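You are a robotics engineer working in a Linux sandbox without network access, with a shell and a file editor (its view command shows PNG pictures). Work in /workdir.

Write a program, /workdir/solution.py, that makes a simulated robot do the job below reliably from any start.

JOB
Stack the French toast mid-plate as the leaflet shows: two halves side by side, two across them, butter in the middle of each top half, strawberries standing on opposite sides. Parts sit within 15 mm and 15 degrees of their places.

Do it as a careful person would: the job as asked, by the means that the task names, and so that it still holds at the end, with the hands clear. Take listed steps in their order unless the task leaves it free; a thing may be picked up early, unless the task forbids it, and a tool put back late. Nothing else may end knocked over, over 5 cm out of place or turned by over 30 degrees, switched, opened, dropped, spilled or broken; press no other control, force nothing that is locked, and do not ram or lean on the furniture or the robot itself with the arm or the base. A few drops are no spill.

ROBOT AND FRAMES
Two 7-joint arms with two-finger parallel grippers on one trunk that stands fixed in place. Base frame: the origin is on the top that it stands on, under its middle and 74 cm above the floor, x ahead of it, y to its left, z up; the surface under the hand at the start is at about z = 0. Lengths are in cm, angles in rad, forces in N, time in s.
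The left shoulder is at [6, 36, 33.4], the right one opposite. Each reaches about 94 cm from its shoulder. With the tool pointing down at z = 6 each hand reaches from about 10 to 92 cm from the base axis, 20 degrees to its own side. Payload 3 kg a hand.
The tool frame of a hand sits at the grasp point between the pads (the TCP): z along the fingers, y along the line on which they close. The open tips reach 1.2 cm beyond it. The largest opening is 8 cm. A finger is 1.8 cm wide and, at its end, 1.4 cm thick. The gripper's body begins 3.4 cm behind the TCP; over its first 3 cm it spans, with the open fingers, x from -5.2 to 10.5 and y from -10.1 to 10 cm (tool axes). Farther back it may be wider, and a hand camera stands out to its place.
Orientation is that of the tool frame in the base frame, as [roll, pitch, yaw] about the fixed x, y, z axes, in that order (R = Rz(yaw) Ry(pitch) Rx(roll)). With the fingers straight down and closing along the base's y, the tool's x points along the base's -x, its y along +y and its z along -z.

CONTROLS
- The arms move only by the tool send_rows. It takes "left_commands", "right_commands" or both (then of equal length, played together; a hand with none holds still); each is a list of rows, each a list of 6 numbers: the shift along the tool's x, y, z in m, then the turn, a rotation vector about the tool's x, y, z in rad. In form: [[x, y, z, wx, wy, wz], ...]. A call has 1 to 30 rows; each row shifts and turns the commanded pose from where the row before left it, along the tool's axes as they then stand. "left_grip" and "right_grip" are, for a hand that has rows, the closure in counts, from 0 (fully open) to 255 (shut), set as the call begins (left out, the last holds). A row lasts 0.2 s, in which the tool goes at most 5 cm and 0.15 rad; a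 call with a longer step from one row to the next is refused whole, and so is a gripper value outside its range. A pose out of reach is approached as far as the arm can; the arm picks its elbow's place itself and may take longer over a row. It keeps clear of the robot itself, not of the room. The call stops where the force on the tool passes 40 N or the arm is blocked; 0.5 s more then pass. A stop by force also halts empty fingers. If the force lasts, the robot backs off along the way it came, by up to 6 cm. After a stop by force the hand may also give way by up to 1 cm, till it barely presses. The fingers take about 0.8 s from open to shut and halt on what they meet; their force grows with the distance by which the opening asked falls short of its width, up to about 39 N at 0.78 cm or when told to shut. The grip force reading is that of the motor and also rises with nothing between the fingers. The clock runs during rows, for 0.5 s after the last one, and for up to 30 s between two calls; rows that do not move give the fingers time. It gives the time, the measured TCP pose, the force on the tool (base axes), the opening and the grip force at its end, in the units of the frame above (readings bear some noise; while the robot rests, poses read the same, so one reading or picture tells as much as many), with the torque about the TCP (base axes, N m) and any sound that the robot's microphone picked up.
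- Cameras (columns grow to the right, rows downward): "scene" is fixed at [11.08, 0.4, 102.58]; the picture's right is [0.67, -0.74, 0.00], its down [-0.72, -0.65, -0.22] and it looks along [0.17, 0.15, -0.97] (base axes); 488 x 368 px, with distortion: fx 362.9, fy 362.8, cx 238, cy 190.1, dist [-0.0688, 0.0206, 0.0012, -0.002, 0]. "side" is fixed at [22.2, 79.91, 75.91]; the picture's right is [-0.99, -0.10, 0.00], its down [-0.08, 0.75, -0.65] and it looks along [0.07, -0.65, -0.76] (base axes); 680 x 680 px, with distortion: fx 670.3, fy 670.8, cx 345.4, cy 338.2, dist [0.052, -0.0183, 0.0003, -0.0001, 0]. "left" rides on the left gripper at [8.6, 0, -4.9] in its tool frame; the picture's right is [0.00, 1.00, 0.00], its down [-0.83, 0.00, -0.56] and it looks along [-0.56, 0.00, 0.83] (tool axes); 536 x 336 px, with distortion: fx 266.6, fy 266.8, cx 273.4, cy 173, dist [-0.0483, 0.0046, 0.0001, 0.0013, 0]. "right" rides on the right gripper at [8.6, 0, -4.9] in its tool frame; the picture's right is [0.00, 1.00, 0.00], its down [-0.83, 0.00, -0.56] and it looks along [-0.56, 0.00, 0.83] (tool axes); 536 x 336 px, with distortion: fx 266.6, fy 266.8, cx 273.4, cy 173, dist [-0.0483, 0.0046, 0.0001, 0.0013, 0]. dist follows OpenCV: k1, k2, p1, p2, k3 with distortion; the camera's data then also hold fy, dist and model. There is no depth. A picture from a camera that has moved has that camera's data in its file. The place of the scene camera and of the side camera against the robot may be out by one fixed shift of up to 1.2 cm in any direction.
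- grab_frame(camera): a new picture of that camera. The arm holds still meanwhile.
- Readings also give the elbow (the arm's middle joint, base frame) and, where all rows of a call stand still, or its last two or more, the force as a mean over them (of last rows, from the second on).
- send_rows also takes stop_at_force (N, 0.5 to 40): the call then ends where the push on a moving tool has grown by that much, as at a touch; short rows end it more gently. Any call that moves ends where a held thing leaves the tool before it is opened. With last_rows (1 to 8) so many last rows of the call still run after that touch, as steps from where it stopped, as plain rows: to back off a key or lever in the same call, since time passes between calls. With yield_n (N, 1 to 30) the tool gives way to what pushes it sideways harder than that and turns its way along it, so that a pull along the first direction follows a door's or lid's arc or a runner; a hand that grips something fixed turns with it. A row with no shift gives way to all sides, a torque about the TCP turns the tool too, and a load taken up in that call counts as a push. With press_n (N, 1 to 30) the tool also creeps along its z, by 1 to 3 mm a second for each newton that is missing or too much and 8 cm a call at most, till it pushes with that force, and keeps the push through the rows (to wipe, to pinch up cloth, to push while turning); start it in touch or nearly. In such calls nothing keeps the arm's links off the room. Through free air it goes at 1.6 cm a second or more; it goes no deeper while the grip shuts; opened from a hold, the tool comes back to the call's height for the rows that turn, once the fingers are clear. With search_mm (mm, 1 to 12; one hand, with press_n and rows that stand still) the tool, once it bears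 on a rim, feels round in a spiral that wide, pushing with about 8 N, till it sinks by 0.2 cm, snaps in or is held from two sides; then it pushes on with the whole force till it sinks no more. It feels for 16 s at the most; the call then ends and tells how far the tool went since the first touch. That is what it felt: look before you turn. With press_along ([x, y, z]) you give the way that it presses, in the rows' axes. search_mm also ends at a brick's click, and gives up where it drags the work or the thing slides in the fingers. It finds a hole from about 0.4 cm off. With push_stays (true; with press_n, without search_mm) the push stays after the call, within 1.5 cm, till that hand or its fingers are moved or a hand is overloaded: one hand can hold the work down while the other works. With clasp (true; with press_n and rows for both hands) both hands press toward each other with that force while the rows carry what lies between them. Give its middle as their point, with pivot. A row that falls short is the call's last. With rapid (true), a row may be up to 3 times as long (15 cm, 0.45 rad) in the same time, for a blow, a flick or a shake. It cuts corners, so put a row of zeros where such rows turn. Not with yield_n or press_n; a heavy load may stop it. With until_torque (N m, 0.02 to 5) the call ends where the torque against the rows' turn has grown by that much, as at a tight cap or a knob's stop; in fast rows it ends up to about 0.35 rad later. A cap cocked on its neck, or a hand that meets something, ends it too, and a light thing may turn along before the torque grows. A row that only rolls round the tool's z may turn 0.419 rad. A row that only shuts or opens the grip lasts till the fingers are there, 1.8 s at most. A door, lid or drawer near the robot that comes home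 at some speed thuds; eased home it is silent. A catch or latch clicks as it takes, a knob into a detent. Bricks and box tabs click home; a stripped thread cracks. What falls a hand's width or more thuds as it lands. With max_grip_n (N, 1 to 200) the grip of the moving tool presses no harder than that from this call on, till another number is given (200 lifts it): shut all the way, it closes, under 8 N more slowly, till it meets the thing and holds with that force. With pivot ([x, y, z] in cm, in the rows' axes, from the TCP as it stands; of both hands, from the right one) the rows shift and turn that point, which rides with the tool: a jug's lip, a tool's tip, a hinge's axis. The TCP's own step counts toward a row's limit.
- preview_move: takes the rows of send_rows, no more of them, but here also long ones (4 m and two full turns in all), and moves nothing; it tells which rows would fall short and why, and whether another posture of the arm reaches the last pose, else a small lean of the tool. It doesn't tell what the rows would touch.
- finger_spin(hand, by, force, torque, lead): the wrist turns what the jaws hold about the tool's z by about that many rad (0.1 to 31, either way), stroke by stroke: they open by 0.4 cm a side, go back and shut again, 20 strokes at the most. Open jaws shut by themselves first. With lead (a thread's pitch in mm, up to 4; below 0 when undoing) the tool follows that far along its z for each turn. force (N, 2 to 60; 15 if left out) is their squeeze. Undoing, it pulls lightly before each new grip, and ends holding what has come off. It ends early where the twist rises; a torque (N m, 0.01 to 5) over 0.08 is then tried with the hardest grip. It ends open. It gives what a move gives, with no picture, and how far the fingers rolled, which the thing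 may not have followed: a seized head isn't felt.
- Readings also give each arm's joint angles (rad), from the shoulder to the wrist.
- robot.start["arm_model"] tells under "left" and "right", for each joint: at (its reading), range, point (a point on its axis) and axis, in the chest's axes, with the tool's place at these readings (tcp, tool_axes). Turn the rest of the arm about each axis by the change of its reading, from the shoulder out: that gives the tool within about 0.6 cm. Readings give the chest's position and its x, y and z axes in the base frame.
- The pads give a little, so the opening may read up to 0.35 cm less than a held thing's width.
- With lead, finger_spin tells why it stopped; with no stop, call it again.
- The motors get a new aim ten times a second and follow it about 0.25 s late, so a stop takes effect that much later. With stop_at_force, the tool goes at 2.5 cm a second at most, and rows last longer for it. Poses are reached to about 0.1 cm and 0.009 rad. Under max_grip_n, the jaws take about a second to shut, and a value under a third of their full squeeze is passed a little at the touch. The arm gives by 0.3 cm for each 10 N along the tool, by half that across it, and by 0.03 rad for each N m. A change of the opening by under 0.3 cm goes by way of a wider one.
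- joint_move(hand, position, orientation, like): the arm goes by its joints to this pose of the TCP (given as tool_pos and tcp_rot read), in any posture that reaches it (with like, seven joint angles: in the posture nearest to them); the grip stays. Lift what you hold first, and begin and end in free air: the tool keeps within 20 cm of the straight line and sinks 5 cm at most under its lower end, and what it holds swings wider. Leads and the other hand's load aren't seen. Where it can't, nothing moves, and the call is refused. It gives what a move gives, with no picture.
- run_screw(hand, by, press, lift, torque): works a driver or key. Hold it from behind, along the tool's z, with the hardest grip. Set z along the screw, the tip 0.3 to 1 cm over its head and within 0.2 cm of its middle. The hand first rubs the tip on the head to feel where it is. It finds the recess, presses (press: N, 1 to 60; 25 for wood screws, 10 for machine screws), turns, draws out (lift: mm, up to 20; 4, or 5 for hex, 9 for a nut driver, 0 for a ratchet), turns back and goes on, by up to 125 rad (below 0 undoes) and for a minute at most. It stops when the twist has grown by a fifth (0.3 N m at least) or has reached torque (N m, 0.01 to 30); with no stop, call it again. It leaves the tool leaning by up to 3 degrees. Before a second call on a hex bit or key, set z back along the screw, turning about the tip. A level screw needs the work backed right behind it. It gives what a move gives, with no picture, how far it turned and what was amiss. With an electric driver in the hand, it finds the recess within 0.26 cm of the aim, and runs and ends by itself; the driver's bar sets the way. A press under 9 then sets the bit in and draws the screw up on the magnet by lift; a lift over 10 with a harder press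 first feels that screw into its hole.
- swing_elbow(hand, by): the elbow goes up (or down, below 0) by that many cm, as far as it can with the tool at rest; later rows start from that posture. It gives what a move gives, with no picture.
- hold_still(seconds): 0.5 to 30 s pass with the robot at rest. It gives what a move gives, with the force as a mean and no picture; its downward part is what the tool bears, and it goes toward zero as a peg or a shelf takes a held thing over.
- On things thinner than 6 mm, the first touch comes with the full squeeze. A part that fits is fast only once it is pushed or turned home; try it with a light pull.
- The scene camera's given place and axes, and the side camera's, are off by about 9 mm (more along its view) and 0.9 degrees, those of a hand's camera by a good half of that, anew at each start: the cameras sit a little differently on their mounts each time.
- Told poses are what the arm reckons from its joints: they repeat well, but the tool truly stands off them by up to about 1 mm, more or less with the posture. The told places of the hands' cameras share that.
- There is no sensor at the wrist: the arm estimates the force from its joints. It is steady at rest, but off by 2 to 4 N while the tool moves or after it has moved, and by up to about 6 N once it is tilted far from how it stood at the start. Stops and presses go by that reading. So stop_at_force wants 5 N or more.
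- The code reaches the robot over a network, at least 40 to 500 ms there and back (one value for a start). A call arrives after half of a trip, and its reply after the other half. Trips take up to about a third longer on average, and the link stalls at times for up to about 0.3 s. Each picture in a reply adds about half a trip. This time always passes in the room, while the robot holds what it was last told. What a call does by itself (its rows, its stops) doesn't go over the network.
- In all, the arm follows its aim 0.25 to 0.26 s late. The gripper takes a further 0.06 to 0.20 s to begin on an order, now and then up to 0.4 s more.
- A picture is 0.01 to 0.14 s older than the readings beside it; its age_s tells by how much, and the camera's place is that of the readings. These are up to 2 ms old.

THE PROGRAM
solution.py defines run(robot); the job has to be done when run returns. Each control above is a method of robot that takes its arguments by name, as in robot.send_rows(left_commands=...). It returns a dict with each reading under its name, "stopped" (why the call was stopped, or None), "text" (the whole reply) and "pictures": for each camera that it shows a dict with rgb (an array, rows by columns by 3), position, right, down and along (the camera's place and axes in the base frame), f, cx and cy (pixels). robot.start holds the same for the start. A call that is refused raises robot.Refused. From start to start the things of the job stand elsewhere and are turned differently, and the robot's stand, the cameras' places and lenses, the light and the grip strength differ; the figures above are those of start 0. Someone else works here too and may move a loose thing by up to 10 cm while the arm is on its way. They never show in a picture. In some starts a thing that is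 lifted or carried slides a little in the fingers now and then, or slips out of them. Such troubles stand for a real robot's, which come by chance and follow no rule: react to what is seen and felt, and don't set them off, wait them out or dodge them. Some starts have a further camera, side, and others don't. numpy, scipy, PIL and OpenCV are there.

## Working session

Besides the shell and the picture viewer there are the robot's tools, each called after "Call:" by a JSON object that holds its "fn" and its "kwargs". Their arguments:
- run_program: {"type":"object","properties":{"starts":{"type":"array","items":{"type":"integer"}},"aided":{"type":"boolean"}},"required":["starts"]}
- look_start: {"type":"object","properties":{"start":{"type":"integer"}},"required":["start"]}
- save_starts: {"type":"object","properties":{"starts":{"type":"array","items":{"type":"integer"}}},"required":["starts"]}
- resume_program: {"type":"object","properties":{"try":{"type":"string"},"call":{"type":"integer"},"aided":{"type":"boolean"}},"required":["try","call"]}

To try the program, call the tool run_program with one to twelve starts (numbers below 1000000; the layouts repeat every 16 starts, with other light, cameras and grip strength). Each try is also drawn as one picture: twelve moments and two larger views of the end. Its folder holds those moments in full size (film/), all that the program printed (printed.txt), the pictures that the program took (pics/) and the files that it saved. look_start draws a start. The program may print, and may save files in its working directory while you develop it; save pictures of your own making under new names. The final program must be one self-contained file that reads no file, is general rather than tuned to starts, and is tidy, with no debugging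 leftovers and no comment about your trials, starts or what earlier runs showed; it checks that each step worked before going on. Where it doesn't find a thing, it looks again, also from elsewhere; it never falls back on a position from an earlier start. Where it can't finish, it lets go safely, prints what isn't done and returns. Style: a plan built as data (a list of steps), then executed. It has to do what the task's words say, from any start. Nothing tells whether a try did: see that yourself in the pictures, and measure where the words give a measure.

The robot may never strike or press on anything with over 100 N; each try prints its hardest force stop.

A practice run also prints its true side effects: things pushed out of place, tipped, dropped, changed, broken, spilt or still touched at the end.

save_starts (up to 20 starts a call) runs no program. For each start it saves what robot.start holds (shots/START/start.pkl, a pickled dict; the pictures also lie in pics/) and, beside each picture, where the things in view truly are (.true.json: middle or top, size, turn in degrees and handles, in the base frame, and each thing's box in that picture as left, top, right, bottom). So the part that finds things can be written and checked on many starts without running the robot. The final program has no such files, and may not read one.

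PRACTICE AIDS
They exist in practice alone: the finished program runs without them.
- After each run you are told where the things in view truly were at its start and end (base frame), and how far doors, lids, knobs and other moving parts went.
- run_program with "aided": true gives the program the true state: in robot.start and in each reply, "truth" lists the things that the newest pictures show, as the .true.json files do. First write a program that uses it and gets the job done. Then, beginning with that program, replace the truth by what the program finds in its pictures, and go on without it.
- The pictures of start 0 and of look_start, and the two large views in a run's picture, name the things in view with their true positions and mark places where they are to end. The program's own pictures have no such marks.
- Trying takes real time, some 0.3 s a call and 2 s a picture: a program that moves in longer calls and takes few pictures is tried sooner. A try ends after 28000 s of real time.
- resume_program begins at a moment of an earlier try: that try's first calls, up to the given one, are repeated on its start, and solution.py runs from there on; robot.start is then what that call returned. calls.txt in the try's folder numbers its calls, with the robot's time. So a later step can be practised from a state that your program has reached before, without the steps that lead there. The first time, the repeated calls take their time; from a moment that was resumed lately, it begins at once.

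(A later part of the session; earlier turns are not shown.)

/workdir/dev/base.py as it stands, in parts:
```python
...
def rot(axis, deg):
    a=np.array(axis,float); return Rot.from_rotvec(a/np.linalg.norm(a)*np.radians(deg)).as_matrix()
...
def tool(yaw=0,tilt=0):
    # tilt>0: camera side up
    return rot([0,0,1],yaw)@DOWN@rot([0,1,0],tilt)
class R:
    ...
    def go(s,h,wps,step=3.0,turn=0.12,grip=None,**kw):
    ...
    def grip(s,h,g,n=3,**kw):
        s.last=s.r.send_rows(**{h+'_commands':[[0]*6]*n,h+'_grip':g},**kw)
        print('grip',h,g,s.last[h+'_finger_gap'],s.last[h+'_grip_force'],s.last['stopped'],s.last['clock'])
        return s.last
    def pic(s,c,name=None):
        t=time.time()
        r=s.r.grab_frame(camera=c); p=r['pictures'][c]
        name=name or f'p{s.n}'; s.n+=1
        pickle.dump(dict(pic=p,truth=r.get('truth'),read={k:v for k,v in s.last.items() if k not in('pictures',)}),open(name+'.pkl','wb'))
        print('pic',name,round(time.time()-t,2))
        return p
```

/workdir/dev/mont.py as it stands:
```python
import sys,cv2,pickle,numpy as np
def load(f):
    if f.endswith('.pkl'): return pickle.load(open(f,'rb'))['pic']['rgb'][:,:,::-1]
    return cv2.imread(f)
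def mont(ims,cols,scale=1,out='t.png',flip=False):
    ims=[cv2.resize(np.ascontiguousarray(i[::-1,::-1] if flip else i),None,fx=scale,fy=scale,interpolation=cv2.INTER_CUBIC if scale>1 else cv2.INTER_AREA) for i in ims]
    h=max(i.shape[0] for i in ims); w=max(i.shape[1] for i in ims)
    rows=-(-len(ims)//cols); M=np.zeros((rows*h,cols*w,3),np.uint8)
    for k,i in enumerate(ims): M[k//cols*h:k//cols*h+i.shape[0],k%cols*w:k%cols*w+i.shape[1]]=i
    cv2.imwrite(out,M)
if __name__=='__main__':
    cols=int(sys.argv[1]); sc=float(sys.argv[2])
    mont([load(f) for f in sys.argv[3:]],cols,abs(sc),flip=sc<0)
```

View /workdir/t.png

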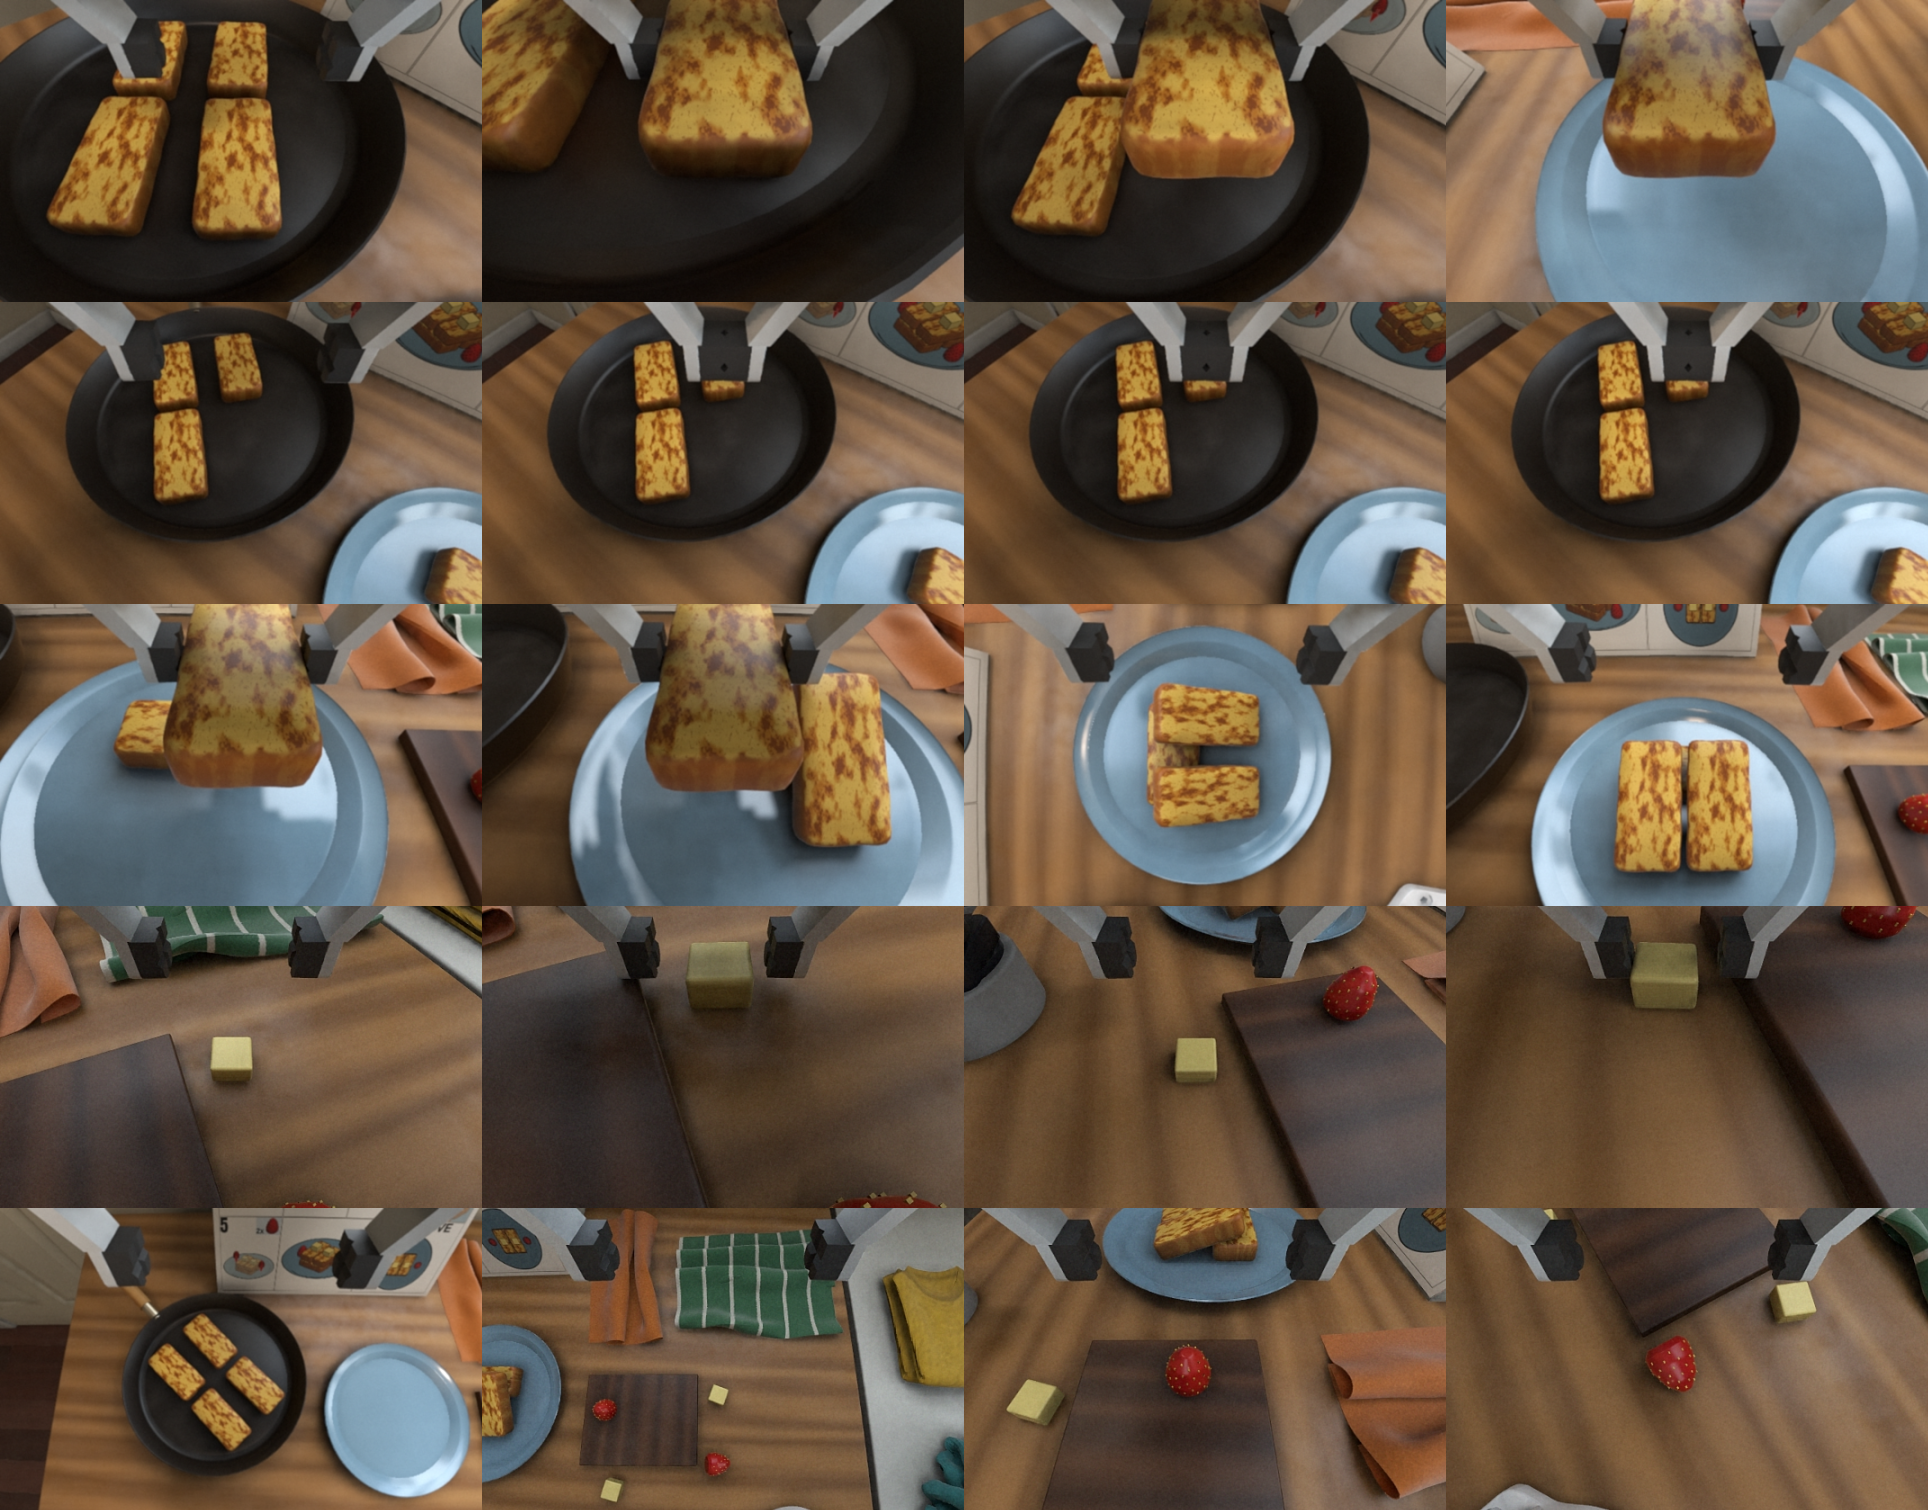

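```bash
cd /workdir; cat > solution.py <<'EOF'
import sys; sys.path.insert(0,'/workdir/dev')
from base import *
def cnt(w): return int(round(255*(1-w/8)))
def things(r,n): return [t for t in r['truth'] if n in t['name']]
def run(robot):
    b=R(robot); T=robot.start
    b.go('right',[([45,-44,35],tool()),([35,-65,32],tool())])
    L='left'
    b.go(L,[([40,0,35],tool())])
    def jm(h,p,Q,like=None):
        t=time.time(); c=b.last['clock']
        try:
            b.last=robot.joint_move(hand=h,position=[float(v) for v in p],orientation=[float(v) for v in Rot.from_matrix(Q).as_euler('xyz')],**({'like':like} if like else {}))
            print('jm',b.last[h+'_tool_pos'],b.last[h+'_joint angles'],b.last['stopped'],round(b.last['clock']-c,1),round(time.time()-t,1))
        except robot.Refused as e: print('refused',e)
    # free table on the left in this layout
    for tl in (-30,-42,-55):
        Q=tool(0,tl); jm(L,[44,52,20],Q,[-.4,0,0,2.3,0,.5,-.4])
        z=max(1.2,8.8*np.sin(np.radians(-tl))-3.4*np.cos(np.radians(tl)))+1.5
        b.go(L,[([44,52,z],Q)]); b.go(L,[([44,52,z-4.4],Q)],step=.15,stop_at_force=7); print('TOUCH',tl,b.last['left_tool_pos'],b.last['left_force'],b.last['left_ft_torque'])
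        b.go(L,[([44,52,15],Q)])
    for tl in (45,58,68):
        Q=tool(0,tl); jm(L,[28,52,20],Q,[-.4,0,0,2.3,0,1.5,-.4])
        z=max(1.4,5.2*np.sin(np.radians(tl))-3.4*np.cos(np.radians(tl)))+1.2
        b.go(L,[([28,52,z],Q)]); b.go(L,[([28,52,z-3.4],Q)],step=.15,stop_at_force=7); print('TOUCH',tl,b.last['left_tool_pos'],b.last['left_force'],b.last['left_ft_torque'])
        b.pic('scene'); b.go(L,[([28,52,15],Q)])
    for rl in (0,25,40):
        Q=tool(0,0)@rot([1,0,0],rl); jm(L,[42,54,20],Q,[-.4,0,0,2.3,0,.8,-.4])
        z=max(1.2,10.1*np.sin(np.radians(rl))-3.4*np.cos(np.radians(rl)),5.4*np.sin(np.radians(rl))+1.2)+1.2
        b.go(L,[([42,54,z],Q)]); b.go(L,[([42,54,z-3.4],Q)],step=.15,stop_at_force=7); print('TOUCH roll',rl,b.last['left_tool_pos'],b.last['left_force'],b.last['left_ft_torque'])
        b.go(L,[([42,54,15],Q)])
    ts=sorted(things(T,'toast'),key=lambda t:t['centre'][1])
    for t,f in zip(ts,(2,2.5,6,12)):
        c=np.array(t['centre']); Q=tool(t['yaw']+90+90-90*0) if 0 else tool(t['yaw']+180)
        jm(L,[c[0],c[1],20],Q,[.6,0,0,2.4,0,.8,.6])
        b.go(L,[([c[0],c[1],10],Q)],grip=cnt(6.4)); b.go(L,[([c[0],c[1],2.2],Q)],step=1.5)
        for i in range(2):
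            b.grip(L,255,1,max_grip_n=f); b.grip(L,cnt(5.6),3)
        b.go(L,[([c[0],c[1],20],Q)]); b.pic(L)
    jm(L,[32,62,32],tool(45),[-.8,-.5,0,2.6,0,1,0])
    H='right'
    c=np.array([t for t in things(T,'straw') if t['tilt']==0][0]['centre']); Q=tool(0,20)
    jm(H,c-Q@[0,0,18],Q,[0,-.5,0,2.6,0,1,0]); b.go(H,[(c-Q@[0,0,8],Q)]); b.pic(H); b.go(H,[(c,Q)],step=1.5)
    b.grip(H,255,1,max_grip_n=14); b.grip(H,cnt(5),3);b.go(H,[(c-Q@[0,0,8],Q)]); b.pic(H)
EOF
```

```text
(no output)
```

Call:
{"fn": "run_program", "kwargs": {"starts": [12], "aided": true}}

```text
start 12: the program ran to its end; ended at 179 s after 89 calls; force stops 0; side effects: none; picture: runs/005_start12/film.png
truly, at the start (base frame, cm): breakfast plate middle [31.8, -16.4, 1.1], turned -90.0 degrees; french toast half middle [36.5, 20.7, 1.6], turned -133.0 degrees; french toast half middle [34.3, 7.1, 1.6], turned -134.0 degrees; butter piece middle [17.4, -50.9, 0.8], turned -134.0 degrees; hulled strawberry middle [24.4, -30.8, 1.3], turned 180.0 degrees; french toast half middle [28.6, 12.8, 1.6], turned -136.0 degrees; french toast half middle [42.2, 15.0, 1.6], turned -137.0 degrees; butter piece middle [14.8, -26.8, 0.8], turned 2.0 degrees; hulled strawberry middle [32.1, -40.3, 3.0], turned 176.0 degrees; serving leaflet middle [62.0, -6.4, 13.3], turned -92.0 degrees; orange napkin middle [52.0, -38.6, 0.7], its own corners [[38.8, -42.5, 0.1], [64.5, -43.5, 0.1], [65.1, -30.2, 0.1], [38.9, -32.7, 0.1]], 46% lying open; striped towel middle [51.0, -62.3, 0.5], its own corners [[43.3, -48.0, 0.1], [42.4, -76.3, 0.1], [62.6, -76.4, 0.1], [60.4, -47.9, 0.1]], 48% lying open; large skillet middle [41.4, 19.9, 3.6], turned -135.0 degrees; garnish board middle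 [26.2, -43.0, 0.6], turned 0.0 degrees
truly, at the end (base frame, cm): breakfast plate middle [31.8, -16.4, 1.1], turned -90.0 degrees; french toast half middle [36.4, 20.8, 1.6], turned -133.0 degrees; french toast half middle [34.3, 7.1, 1.6], turned -134.0 degrees; butter piece middle [17.4, -50.9, 0.8], turned -134.0 degrees; hulled strawberry middle [24.4, -30.8, 1.3], turned 180.0 degrees; french toast half middle [28.6, 12.8, 1.6], turned -136.0 degrees; french toast half middle [42.2, 15.0, 1.6], turned -137.0 degrees; butter piece middle [14.8, -26.8, 0.8], turned 2.0 degrees; hulled strawberry middle [32.1, -40.3, 3.0], turned 176.0 degrees; garnish board middle [26.2, -43.0, 0.6], turned 0.0 degrees; orange napkin middle [52.0, -38.6, 0.7], its own corners [[38.8, -42.5, 0.1], [64.5, -43.5, 0.1], [65.1, -30.2, 0.1], [38.9, -32.7, 0.1]], 46% lying open; striped towel middle [51.0, -62.3, 0.5], its own corners [[43.3, -48.0, 0.1], [42.4, -76.3, 0.1], [62.6, -76.4, 0.1], [60.4, -47.9, 0.1]], 48% lying open; serving leaflet middle [62.0, -6.4, 13.3], turned -92.0 degrees
.81  2.08] err [-0.02  0.01 -0.12] 0.2 None [] F [0.1, -1.1, -0.5] q [0.627, 0.297, -0.005, 2.852, -0.7, -0.005, 2.091] 0.93 129.2
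grip left 255 4.74 5.3 None 132.2
grip left 77 5.63 0.0 None 133.5
grip left 255 4.8 2.3 None 135.1
grip left 77 5.6 0.1 None 136.6
go left [28.57 12.83 20.06] err [-0.03  0.03  0.06] 0.42 None [] F [1.2, 0.0, 0.0] q [0.389, -0.522, 0.489, 2.922, 0.353, 0.719, 1.319] 0.92 138.6
pic p4 0.6
jm [42.26, 15.03, 20.0] [0.047, -0.185, 0.492, 2.642, 0.141, 0.668, 1.173] None 1.6 0.7
go left [42.09 14.96 10.  ] err [-0.11 -0.04  0.  ] 0.15 None [] F [0.1, 0.3, -0.1] q [0.024, 0.133, 0.469, 2.667, -0.175, 0.36, 1.403] 0.69 141.6
go left [42.27 15.04  2.21] err [0.07 0.04 0.01] 0.03 None [] F [1.6, -0.8, 0.6] q [0.211, 0.398, 0.213, 2.595, -0.478, 0.178, 1.63] 1.03 143.4
grip left 255 4.74 5.0 None 145.5
grip left 77 5.63 0.0 None 146.9
grip left 255 4.74 4.4 None 148.5
grip left 77 5.54 0.0 None 150.0
go left [42.16 15.03 20.09] err [-0.04  0.03  0.09] 0.02 None [] F [0.7, -0.2, 0.3] q [0.03, -0.192, 0.511, 2.642, 0.15, 0.672, 1.166] 1.04 151.8
pic p5 0.49
jm [36.53, 20.71, 20.0] [0.115, -0.436, 0.401, 2.876, 0.265, 0.686, 1.093] None 1.4 0.6
go left [36.46 20.67  9.98] err [-0.04 -0.03 -0.02] 0.15 None [] F [1.1, -1.0, 1.2] q [0.005, -0.049, 0.485, 2.906, 0.089, 0.281, 1.223] 0.63 154.7
go left [36.5  20.79  2.2 ] err [0.   0.09 0.  ] 0.2 None [] F [1.3, -0.8, 0.8] q [0.269, 0.302, 0.054, 2.82, -0.553, 0.026, 1.693] 0.8 156.5
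grip left 255 4.64 9.9 None 158.7
grip left 77 5.54 0.2 None 160.3
grip left 255 4.64 9.3 None 162.0
grip left 77 5.54 0.0 None 163.4
go left [36.45 20.65 20.02] err [-0.05 -0.05  0.02] 0.12 None [] F [0.1, -0.7, -1.0] q [0.024, -0.456, 0.506, 2.871, 0.337, 0.705, 1.045] 0.81 165.2
pic p6 0.5
jm [31.99, 62.03, 31.99] [-0.768, -0.548, -0.016, 2.641, -0.01, 1.047, 0.009] None 2.6 1.0
jm [38.21, -40.27, 19.86] [-0.209, -0.258, 0.101, 2.688, -0.023, 1.058, -0.101] None 1.6 0.9
go right [ 34.86 -40.23  10.56] err [0.02 0.07 0.04] 0.3 None [] F [1.4, -3.0, -1.2] q [-0.22, -0.073, 0.093, 2.831, -0.049, 0.733, -0.089] 0.62 170.8
pic p7 0.52
go right [ 32.21 -40.33   3.01] err [ 0.11 -0.03  0.01] 0.26 None [] F [3.0, -1.7, -0.4] q [-0.223, 0.18, 0.054, 2.876, -0.157, 0.431, -0.016] 0.81 172.8
grip right 255 3.01 13.1 None 176.2
grip right 96 5.02 0.0 None 177.8
go right [ 34.88 -40.28  10.62] err [0.04 0.02 0.1 ] 0.23 None [] F [2.4, -0.3, -0.9] q [-0.215, -0.073, 0.087, 2.829, -0.059, 0.737, -0.079] 0.78 179.1
pic p8 0.47
```

```bash
cd /workdir; grep -E '^(TOUCH|jm|refused|grip|stopped|STOP)' runs/005*/printed.txt | cut -c1-220; grep -m1 -A22 'go left.*force' runs/005*/printed.txt | cut -c1-200 | grep -v '^right\|chest'
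```

```text
jm [43.97, 51.96, 20.05] [0.33, -0.312, -0.665, 2.908, 0.716, -0.019, -1.077] None 3.4 1.5
TOUCH -30 [43.91, 52.09, -1.52] [-2.4, 0.4, 0.1] [-0.02, -0.08, 0.06]
jm [43.97, 52.0, 20.0] [0.857, -0.611, -1.264, 2.979, 0.604, -0.398, -1.203] None 2.5 1.2
TOUCH -42 [43.68, 51.81, 13.11] [-1.3, 1.2, 1.5] [-0.05, 0.07, 0.09]
jm [44.05, 51.95, 20.02] [-0.555, -0.248, 0.127, 2.822, 2.306, 0.511, -2.606] None 3.9 1.8
TOUCH -55 [44.08, 52.05, 2.23] [-2.2, 0.9, 1.2] [0.01, 0.02, -0.01]
jm [27.95, 52.04, 19.97] [-0.387, -0.15, -0.037, 2.63, -0.304, 1.408, -0.257] None 4.5 1.9
TOUCH 45 [28.03, 52.04, -0.63] [0.9, -2.3, 1.3] [0.08, -0.1, 0.07]
jm [27.98, 52.01, 20.02] [-0.272, 0.016, -0.112, 2.51, -0.321, 1.59, -0.223] None 1.3 0.6
TOUCH 58 [27.91, 52.06, 0.52] [1.7, -4.1, 2.0] [0.08, -0.34, -0.14]
jm [27.97, 51.99, 19.98] [-0.171, 0.141, -0.187, 2.428, -0.326, 1.716, -0.211] None 1.2 0.5
TOUCH 68 [28.11, 51.94, 1.36] [0.3, -4.1, -0.8] [-0.01, -0.29, -0.2]
jm [41.94, 54.01, 19.98] [-0.48, -0.211, 0.017, 2.695, 0.002, 0.661, -0.466] None 2.1 0.9
TOUCH roll 0 [41.92, 53.95, -1.04] [1.1, -0.8, -1.4] [0.21, 0.16, 0.12]
jm [42.04, 54.01, 19.96] [-0.154, -0.089, -0.442, 2.522, 0.386, 0.991, -0.85] None 1.5 0.7
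TOUCH roll 25 [42.02, 53.99, 1.41] [0.0, -0.2, -0.5] [0.0, -0.15, 0.31]
jm [42.08, 53.98, 20.0] [-0.614, 0.04, -0.068, 2.4, 0.557, 1.246, -1.014] None 1.6 0.7
TOUCH roll 40 [41.95, 53.89, 2.42] [-1.3, -0.5, 0.1] [0.05, -0.27, 0.37]
jm [34.34, 7.05, 19.98] [0.033, -0.281, 0.799, 2.676, 0.323, 0.693, 1.365] None 4.2 1.8
grip left 255 4.77 3.0 None 117.7
grip left 77 5.6 0.1 None 119.1
grip left 255 4.64 10.9 None 121.0
grip left 77 5.63 0.0 None 122.5
jm [28.64, 12.81, 20.05] [0.173, -0.59, 0.735, 2.902, 0.559, 0.78, 1.169] None 1.6 0.7
grip left 255 4.74 5.3 None 132.2
grip left 77 5.63 0.0 None 133.5
grip left 255 4.8 2.3 None 135.1
grip left 77 5.6 0.1 None 136.6
jm [42.26, 15.03, 20.0] [0.047, -0.185, 0.492, 2.642, 0.141, 0.668, 1.173] None 1.6 0.7
grip left 255 4.74 5.0 None 145.5
grip left 77 5.63 0.0 None 146.9
grip left 255 4.74 4.4 None 148.5
grip left 77 5.54 0.0 None 150.0
jm [36.53, 20.71, 20.0] [0.115, -0.436, 0.401, 2.876, 0.265, 0.686, 1.093] None 1.4 0.6
grip left 255 4.64 9.9 None 158.7
grip left 77 5.54 0.2 None 160.3
grip left 255 4.64 9.3 None 162.0
grip left 77 5.54 0.0 None 163.4
jm [31.99, 62.03, 31.99] [-0.768, -0.548, -0.016, 2.641, -0.01, 1.047, 0.009] None 2.6 1.0
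jm [38.21, -40.27, 19.86] [-0.209, -0.258, 0.101, 2.688, -0.023, 1.058, -0.101] None 1.6 0.9
grip right 255 3.01 13.1 None 176.2
grip right 96 5.02 0.0 None 177.8
```

```bash
cd /workdir/runs/005_start12;  python3 ../../dev/mont.py 3 -1.1 p0.pkl p3.pkl p5.pkl p6.pkl p7.pkl p8.pkl; mv t.png ../..
cd /workdir; cat > solution.py <<'EOF'
import sys; sys.path.insert(0,'/workdir/dev')
from base import *
def cnt(w): return int(round(255*(1-w/8)))
def things(r,n): return [t for t in r['truth'] if n in t['name']]
def run(robot):
    b=R(robot); T=robot.start
    b.go('right',[([45,-44,35],tool()),([35,-65,32],tool())])
    L='left'
    b.go(L,[([40,0,35],tool())])
    def jm(h,p,Q,like=None):
        t=time.time(); c=b.last['clock']
        try:
            b.last=robot.joint_move(hand=h,position=[float(v) for v in p],orientation=[float(v) for v in Rot.from_matrix(Q).as_euler('xyz')],**({'like':like} if like else {}))
            print('jm',b.last[h+'_tool_pos'],b.last[h+'_joint angles'],b.last['stopped'],round(b.last['clock']-c,1),round(time.time()-t,1))
        except robot.Refused as e: print('refused',e)
    ts=sorted(things(T,'toast'),key=lambda t:t['centre'][1])
    for t,f in zip(ts[::2],(200,3)):
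        c=np.array(t['centre']); Q=tool(t['yaw']+180)
        jm(L,[c[0],c[1],20],Q,[.6,0,0,2.4,0,.8,.6])
        b.go(L,[([c[0],c[1],10],Q)],grip=cnt(6.4)); b.go(L,[([c[0],c[1],2.2],Q)],step=1.5)
        for g in (97,99,100,101,102,103,104,106,110,102,102):
            b.grip(L,g,1,max_grip_n=f); b.grip(L,g,2)
            if g==110: b.grip(L,cnt(6.4),1)
        b.grip(L,cnt(6),3)
        b.go(L,[([c[0],c[1],20],Q)])
    x,y=17,-10
    for tl in (-32,-42,-55):
        Q=tool(-90,tl); jm(L,[x,y,20],Q,[1.3,0,0,2.3,0,.2,0])
        z=max(1.2,8.8*np.sin(np.radians(-tl))-3.4*np.cos(np.radians(tl)))+1.2
        b.go(L,[([x,y,z],Q)]); b.go(L,[([x,y,z-3.4],Q)],step=.12,stop_at_force=7); print('TOUCH',tl,b.last['left_tool_pos'],b.last['left_force'],b.last['left_ft_torque'])
        b.go(L,[([x,y,15],Q)])
    x,y=17,0
    for tl in (45,58,68):
        Q=tool(-90,tl); jm(L,[x,y,20],Q,[1.3,0,0,2.0,0,1.8,0])
        z=max(1.4,5.2*np.sin(np.radians(tl))-3.4*np.cos(np.radians(tl)))+.8
        b.go(L,[([x,y,z],Q)]); b.go(L,[([x,y,z-3.4],Q)],step=.12,stop_at_force=7); print('TOUCH',tl,b.last['left_tool_pos'],b.last['left_force'],b.last['left_ft_torque'])
        b.pic('scene'); b.go(L,[([x,y,15],Q)])
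    for rl in (0,25):
        Q=tool(0,0)@rot([1,0,0],rl); jm(L,[19,-4,20],Q,[1.3,0,0,2.3,0,.8,1.3])
        z=max(1.2,10.1*np.sin(np.radians(rl))-3.4*np.cos(np.radians(rl)),5.4*np.sin(np.radians(rl))+1.2)+1
        b.go(L,[([19,-4,z],Q)]); b.go(L,[([19,-4,z-3.4],Q)],step=.12,stop_at_force=7); print('TOUCH roll',rl,b.last['left_tool_pos'],b.last['left_force'],b.last['left_ft_torque'])
        b.go(L,[([19,-4,15],Q)])
EOF
```

```text
(no output)
```

View /workdir/t.png

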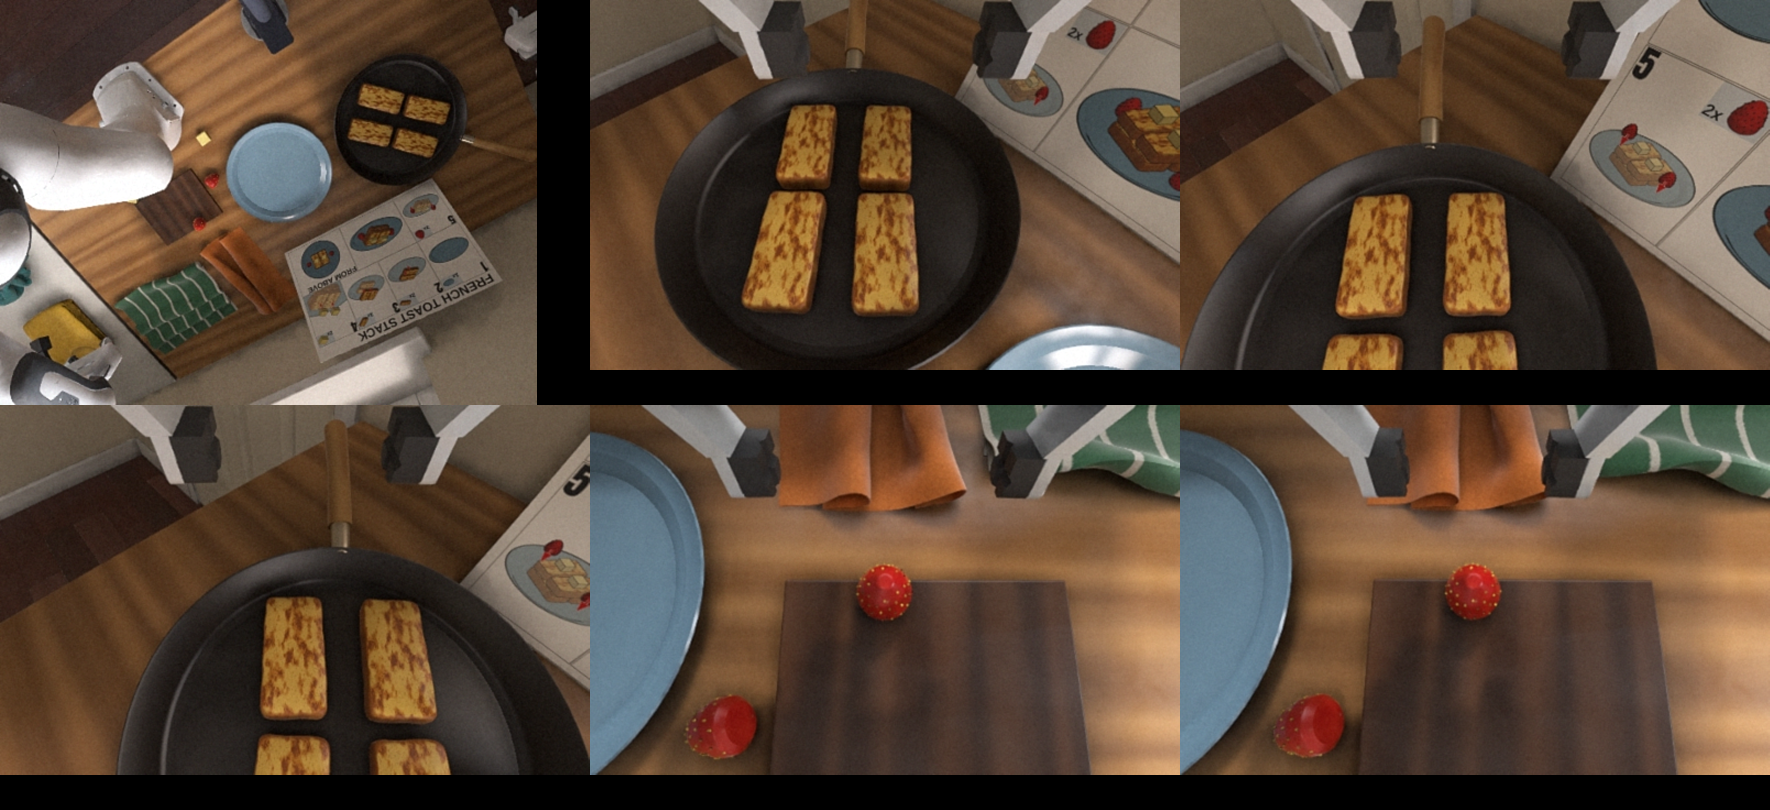

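Call:
{"fn": "run_program", "kwargs": {"starts": [12], "aided": true}}

```text
start 12: the program ran to its end; ended at 164 s after 96 calls; force stops 0; side effects: none; picture: runs/006_start12/film.png
truly, at the start (base frame, cm): breakfast plate middle [31.8, -16.4, 1.1], turned -90.0 degrees; french toast half middle [36.5, 20.7, 1.6], turned -133.0 degrees; french toast half middle [34.3, 7.1, 1.6], turned -134.0 degrees; butter piece middle [17.4, -50.9, 0.8], turned -134.0 degrees; hulled strawberry middle [24.4, -30.8, 1.3], turned 180.0 degrees; french toast half middle [28.6, 12.8, 1.6], turned -136.0 degrees; french toast half middle [42.2, 15.0, 1.6], turned -137.0 degrees; butter piece middle [14.8, -26.8, 0.8], turned 2.0 degrees; hulled strawberry middle [32.1, -40.3, 3.0], turned 176.0 degrees; serving leaflet middle [62.0, -6.4, 13.3], turned -92.0 degrees; orange napkin middle [52.0, -38.6, 0.7], its own corners [[38.8, -42.5, 0.1], [64.5, -43.5, 0.1], [65.1, -30.2, 0.1], [38.9, -32.7, 0.1]], 46% lying open; striped towel middle [51.0, -62.3, 0.5], its own corners [[43.3, -48.0, 0.1], [42.4, -76.3, 0.1], [62.6, -76.4, 0.1], [60.4, -47.9, 0.1]], 48% lying open; large skillet middle [41.4, 19.9, 3.6], turned -135.0 degrees; garnish board middle [26.2, -43.0, 0.6], turned 0.0 degrees
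truly, at the end (base frame, cm): breakfast plate middle [31.9, -16.4, 1.1], turned -90.0 degrees; french toast half middle [36.5, 20.7, 1.6], turned -133.0 degrees; french toast half middle [34.3, 7.1, 1.6], turned -134.0 degrees; butter piece middle [17.4, -50.9, 0.8], turned -134.0 degrees; hulled strawberry middle [24.4, -30.8, 1.3], turned 180.0 degrees; french toast half middle [28.6, 12.8, 1.6], turned -136.0 degrees; french toast half middle [42.1, 15.1, 1.6], turned -137.0 degrees; butter piece middle [14.8, -26.8, 0.8], turned 2.0 degrees; hulled strawberry middle [32.1, -40.3, 3.0], turned 176.0 degrees; large skillet middle [41.4, 19.9, 3.6], turned -135.0 degrees; striped towel middle [51.0, -62.3, 0.5], its own corners [[43.3, -48.0, 0.1], [42.4, -76.3, 0.1], [62.6, -76.4, 0.1], [60.4, -47.9, 0.1]], 48% lying open; garnish board middle [26.2, -43.0, 0.6], turned 0.0 degrees; folded yellow t-shirt middle [41.5, -95.5, 3.1], turned -89.0 degrees; serving leaflet middle [62.0, -6.4, 13.3], turned -92.0 degrees; folded yellow t-shirt middle [42.5, -95.0, 1.0], turned -91.0 degrees; orange napkin middle [52.0, -38.6, 0.7], its own corners [[38.8, -42.5, 0.1], [64.5, -43.5, 0.1], [65.1, -30.2, 0.1], [38.9, -32.7, 0.1]], 46% lying open
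93, 31.9]
right_tcp_rot: [-3.141, 0.0, -3.142]
right_force: [1.0, -1.4, 0.9]
right_ft_torque: [0.12, 0.08, 0.06]
right_finger_gap: 8.0
right_grip_force: 0.2
right_joint angles: [-0.394, -0.435, -0.37, 2.525, -0.178, 1.033, -0.641]
right_elbow: [-0.99, -36.31, 65.3]
left joints allow a turn about the tool's z of: [5.76, -1.571]
chest position: [-0.0, -0.02, 33.42]
chest axes: [[1.0, 0.0, 0.0], [0.0, 1.0, 0.0], [0.0, 0.0, 1.0]]
stopped in row 12 (left hand): the force on the tool changed by as much as was asked; the commanded pose now lies on the row's line, as far along as the tool got
TOUCH roll 0 [18.93, -4.08, 1.26] [-0.4, 0.5, -0.2] [-0.03, 0.12, 0.12]
go left [18.87 -3.88 14.96] err [-0.13  0.12 -0.04] 0.38 None [] F [0.4, -0.8, -0.5] q [1.018, -0.033, 0.244, 2.67, 0.014, 0.499, 1.248] 1.04 155.3
jm [18.96, -3.97, 20.04] [1.459, -0.222, -0.108, 2.852, 0.731, 0.106, 0.637] None 1.8 0.9
go left [19.06 -4.01  4.46] err [ 0.06 -0.01 -0.02] 0.15 None [] F [-0.2, -0.6, -1.3] q [1.859, 0.389, -0.457, 2.512, 2.222, 0.264, -0.723] 0.97 159.0
go left [19.05 -4.02  2.97] err [ 0.05 -0.02  1.89] 0.24 stopped in row 14 (left hand): the force on the tool changed by as much as was asked; the commanded pose now lies on the row's line, as far along as the tool got [] F [-1.5, 1.4, 0.0] q [1.861, 0.44, -0.459, 2.494, 2.262, 0.295, -0.752] 1.45 162.4
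clock: 162.4
left_tool_pos: [19.05, -4.02, 2.97]
left_tcp_rot: [-2.709, 0.002, -3.142]
left_force: [-1.5, 1.4, 0.0]
left_ft_torque: [-0.18, -0.24, 0.38]
left_finger_gap: 6.02
left_grip_force: 0.1
left_joint angles: [1.861, 0.44, -0.459, 2.494, 2.262, 0.295, -0.752]
left_elbow: [3.82, 15.61, 58.81]
right_tool_pos: [34.97, -64.93, 31.9]
right_tcp_rot: [-3.141, 0.0, -3.142]
right_force: [1.3, -2.3, 0.3]
right_ft_torque: [0.21, 0.13, 0.06]
right_finger_gap: 8.0
right_grip_force: 0.0
right_joint angles: [-0.394, -0.435, -0.37, 2.525, -0.178, 1.033, -0.641]
right_elbow: [-0.99, -36.31, 65.3]
left joints allow a turn about the tool's z of: [2.443, -3.665]
chest position: [-0.0, -0.02, 33.42]
chest axes: [[1.0, 0.0, 0.0], [0.0, 1.0, 0.0], [0.0, 0.0, 1.0]]
stopped in row 14 (left hand): the force on the tool changed by as much as was asked; the commanded pose now lies on the row's line, as far along as the tool got
TOUCH roll 25 [19.05, -4.02, 2.97] [-1.5, 1.4, 0.0] [-0.18, -0.24, 0.38]
go left [19.   -3.92 14.98] err [ 0.    0.08 -0.02] 0.22 None [] F [-0.9, 0.4, -1.0] q [1.78, -0.012, -0.342, 2.719, 1.447, 0.052, 0.002] 1.02 164.0
```

```bash
cd /workdir; grep -E '^(TOUCH|jm|refused|grip|stopped|STOP)' runs/006*/printed.txt | cut -c1-150; grep -B1 -m1 -A3 '^clock' runs/006*/printed.txt | cut -c1-250;  grep -m1 -A26 '^clock' runs/006*/printed.txt | tail -8| cut -c1-250
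```

```text
jm [34.26, 7.1, 19.99] [0.058, -0.281, 0.775, 2.683, 0.318, 0.682, 1.365] None 1.8 0.9
grip left 97 4.99 0.1 None 10.3
grip left 97 4.99 0.1 None 11.3
grip left 99 4.9 0.6 None 12.7
grip left 99 4.9 0.1 None 13.7
grip left 100 4.9 0.4 None 14.5
grip left 100 4.9 0.2 None 15.6
grip left 101 4.86 2.1 None 17.1
grip left 101 4.86 1.8 None 18.1
grip left 102 4.86 1.8 None 19.0
grip left 102 4.9 2.7 None 20.0
grip left 103 4.8 1.3 stopped in row 1 (left hand): the held thing left the tool; the commanded pose is now the measured one 21.2
grip left 103 4.86 2.8 None 22.2
grip left 104 4.83 2.8 None 23.1
grip left 104 4.83 3.0 None 24.1
grip left 106 4.77 3.2 None 25.6
grip left 106 4.77 3.8 None 26.7
grip left 110 4.67 7.5 None 27.7
grip left 110 4.67 6.9 None 28.7
grip left 51 6.37 0.1 None 29.8
grip left 102 4.86 3.1 None 30.8
grip left 102 4.86 3.2 None 31.8
grip left 102 4.86 2.8 None 32.7
grip left 102 4.86 2.9 None 33.7
grip left 64 5.95 0.1 None 35.1
jm [42.23, 15.01, 19.97] [0.042, -0.183, 0.497, 2.641, 0.143, 0.67, 1.176] None 1.4 0.7
grip left 97 4.9 0.5 None 44.1
grip left 97 4.9 0.9 None 45.1
grip left 99 4.9 0.3 None 45.9
grip left 99 4.9 0.7 None 47.0
grip left 100 4.9 0.4 None 47.8
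grip left 100 4.9 0.5 None 48.8
grip left 101 4.86 2.3 None 50.3
grip left 101 4.86 2.6 None 51.4
grip left 102 4.86 2.6 None 52.2
grip left 102 4.86 1.8 None 53.2
grip left 103 4.86 2.3 None 54.1
grip left 103 4.86 2.2 None 55.1
grip left 104 4.86 2.4 None 55.9
grip left 104 4.86 2.5 None 56.9
grip left 106 4.86 2.0 None 57.7
grip left 106 4.86 2.7 None 58.8
grip left 110 4.9 3.5 None 59.6
grip left 110 4.9 3.7 None 60.6
grip left 51 6.4 0.0 None 61.6
grip left 102 4.74 4.5 None 63.3
grip left 102 4.8 2.8 None 64.8
grip left 102 4.8 2.7 stopped in row 1 (left hand): the held thing left the tool; the commanded pose is now the measured one 65.8
grip left 102 4.8 2.8 None 66.8
grip left 64 6.02 0.0 None 68.2
jm [16.97, -9.98, 20.01] [2.567, -0.18, -1.281, 2.794, 0.014, -0.134, -0.344] None 5.0 2.5
stopped in row 4 (left hand): the force on the tool changed by as much as was asked; the commanded pose now lies on the row's line, as far along as th
TOUCH -32 [16.93, -10.06, 3.35] [-2.8, 1.2, 5.3] [0.16, -0.37, 0.19]
jm [17.04, -9.98, 19.99] [0.969, 0.072, 0.127, 2.793, -0.682, -0.494, 0.25] None 4.3 2.5
TOUCH -42 [17.55, -10.29, 8.52] [0.3, -0.1, -1.6] [-0.13, -0.04, 0.22]
jm [17.02, -9.99, 20.01] [-0.03, -0.646, 1.47, 2.71, 2.435, 0.757, -2.101] None 4.0 2.1
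stopped in row 15 (left hand): the force on the tool changed by as much as was asked; the commanded pose now lies on the row's line, as far along as t
TOUCH -55 [16.93, -9.95, 4.93] [-1.6, -0.2, -0.2] [-0.07, -0.22, 0.4]
jm [17.01, -0.01, 19.99] [1.072, 0.173, 0.29, 2.224, -0.188, 1.532, -0.11] None 4.6 2.5
stopped in row 9 (left hand): the force on the tool changed by as much as was asked; the commanded pose now lies on the row's line, as far along as th
TOUCH 45 [16.96, -0.02, 1.51] [0.2, -2.2, 1.4] [0.11, 0.07, 0.0]
refused it found no way there; nothing moved
stopped in row 14 (left hand): the force on the tool changed by as much as was asked; the commanded pose now lies on the row's line, as far along as t
TOUCH 58 [17.08, -0.06, 2.04] [0.2, -2.7, 1.2] [0.09, 0.01, -0.06]
refused it found no way there; nothing moved
stopped in row 13 (left hand): the force on the tool changed by as much as was asked; the commanded pose now lies on the row's line, as far along as t
TOUCH 68 [17.03, 0.07, 3.16] [-0.1, -3.3, 2.6] [-0.17, -0.06, -0.06]
jm [19.03, -3.99, 19.95] [1.066, -0.161, 0.195, 2.637, 0.047, 0.663, 1.225] None 2.5 1.1
stopped in row 12 (left hand): the force on the tool changed by as much as was asked; the commanded pose now lies on the row's line, as far along as t
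TOUCH roll 0 [18.93, -4.08, 1.26] [-0.4, 0.5, -0.2] [-0.03, 0.12, 0.12]
jm [18.96, -3.97, 20.04] [1.459, -0.222, -0.108, 2.852, 0.731, 0.106, 0.637] None 1.8 0.9
stopped in row 14 (left hand): the force on the tool changed by as much as was asked; the commanded pose now lies on the row's line, as far along as t
TOUCH roll 25 [19.05, -4.02, 2.97] [-1.5, 1.4, 0.0] [-0.18, -0.24, 0.38]
go left [ 16.93 -10.06   3.35] err [-0.07 -0.06  3.77] 1.02 stopped in row 4 (left hand): the force on the tool changed by as much as was asked; the commanded pose now lies on the row's line, as far along as the tool got [] F [-2.8, 1.2, 5.3] q [2.22
clock: 80.4
left_tool_pos: [16.93, -10.06, 3.35]
left_tcp_rot: [3.123, 0.565, 1.566]
left_force: [-2.8, 1.2, 5.3]
chest axes: [[1.0, 0.0, 0.0], [0.0, 1.0, 0.0], [0.0, 0.0, 1.0]]
stopped in row 4 (left hand): the force on the tool changed by as much as was asked; the commanded pose now lies on the row's line, as far along as the tool got
TOUCH -32 [16.93, -10.06, 3.35] [-2.8, 1.2, 5.3] [0.16, -0.37, 0.19]
go left [ 17.26 -10.08  14.93] err [ 0.26 -0.08 -0.07] 1.07 None [] F [-0.5, -0.9, -0.6] q [2.204, 0.159, -0.731, 2.517, 1.881, 0.162, -1.902] 1.16 81.8
jm [17.04, -9.98, 19.99] [0.969, 0.072, 0.127, 2.793, -0.682, -0.494, 0.25] None 4.3 2.5
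go left [17.04 -9.96 15.26] err [ 0.04  0.04 10.7 ] 0.08 None [] F [-1.2, 0.1, -0.3] q [0.298, 0.375, 0.949, 2.817, -0.005, -0.578, -0.463] 1.0 87.6
go left [ 17.21 -10.19  13.01] err [ 0.21 -0.19 11.85] 1.82 None [] F [-0.9, -0.9, -0.3] q [0.37, 0.447, 0.873, 2.786, 0.019, -0.581, -0.518] 2.89 94.2
go left [ 17.45 -10.32  11.07] err [ 0.45 -0.32  9.91] 3.78 None [] F [-0.8, 0.2, 0.0] q [0.396, 0.511, 0.84, 2.754, 0.052, -0.569, -0.579] 3.1 100.8
```

```bash
cd /workdir; python3 - <<'EOF'
import pickle
for k in (0,2,3):
  for s in ('down','grip','lift','over','set','after'):
    d=pickle.load(open(f'runs/004_start0/t{k}_{s}.pkl','rb'))
    p=d['read']['left_tool_pos']
    ts=[t for t in d['truth'] if 'toast' in t['name']]
    t=min(ts,key=lambda t:sum((a-b)**2 for a,b in zip(t['centre'],p)))
    print(k,s,p,t['centre'],t['yaw'],t['tilt'],t['foot_top_z'],d['read']['left_finger_gap'],d['read']['left_force'])
EOF
```

```text
0 down [34.26, 37.12, 2.14] [34.3, 37.1, 1.6] -134.0 0 [0.5, 2.7] 6.59 [-1.8, -0.8, 0.3]
0 grip [34.27, 37.11, 2.14] [34.2, 37.2, 1.6] -134.0 0 [0.5, 2.7] 4.77 [-1.2, -1.1, 0.8]
0 lift [34.33, 37.04, 10.07] [34.3, 37.1, 9.5] -134.0 0 [8.3, 10.6] 4.77 [-0.9, -0.3, -1.5]
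0 over [32.63, 12.62, 9.9] [32.6, 12.7, 9.3] 90.0 0 [8.2, 10.4] 4.77 [-2.4, -0.9, -0.3]
0 set [32.45, 12.54, 2.34] [32.5, 12.6, 1.7] 90.0 0 [0.6, 2.9] 4.77 [-2.7, -0.2, 2.4]
0 after [32.47, 12.6, 12.04] [32.5, 12.6, 1.6] 90.0 0 [0.5, 2.7] 5.38 [-1.6, -1.1, -2.0]
2 down [42.26, 44.91, 2.13] [42.2, 45.0, 1.6] -137.0 0 [0.5, 2.7] 6.55 [0.8, -1.5, 0.1]
2 grip [42.2, 44.97, 2.14] [42.2, 45.0, 1.6] -137.0 0 [0.5, 2.7] 4.75 [-1.2, -1.3, -1.2]
2 lift [42.13, 44.93, 10.02] [42.2, 45.0, 9.1] -137.0 0 [8.0, 10.3] 4.75 [-1.8, -0.5, -0.7]
2 over [29.29, 9.2, 10.05] [29.4, 9.2, 8.8] -179.0 0 [7.7, 10.0] 4.75 [-1.9, 0.4, 1.0]
2 set [29.1, 9.16, 4.67] [29.2, 9.2, 3.7] -180.0 2 [2.5, 5.0] 4.75 [-1.2, -1.3, 8.6]
2 after [29.05, 9.2, 14.0] [28.7, 9.2, 3.5] -180.0 25 [0.4, 6.6] 5.45 [0.1, -0.9, 1.0]
3 down [36.61, 50.62, 2.13] [36.5, 50.7, 1.6] -133.0 0 [0.5, 2.7] 6.55 [-3.8, 0.2, -0.3]
3 grip [36.59, 50.64, 2.14] [36.6, 50.6, 1.6] -133.0 0 [0.5, 2.7] 4.71 [-4.1, -0.2, 0.1]
3 lift [36.42, 50.71, 9.98] [36.4, 50.7, 9.4] -133.0 0 [8.3, 10.5] 4.71 [-0.9, -1.1, 0.0]
3 over [29.26, 15.99, 9.98] [29.2, 16.0, 8.8] -179.0 0 [7.6, 9.9] 4.71 [0.7, -0.4, 0.1]
3 set [29.13, 16.01, 4.68] [29.1, 16.1, 3.7] 180.0 3 [2.4, 5.0] 4.71 [-4.6, -0.1, 8.2]
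3 after [28.99, 16.04, 13.99] [28.5, 16.0, 3.4] 180.0 24 [0.4, 6.4] 5.42 [-0.9, -1.3, -0.4]
```

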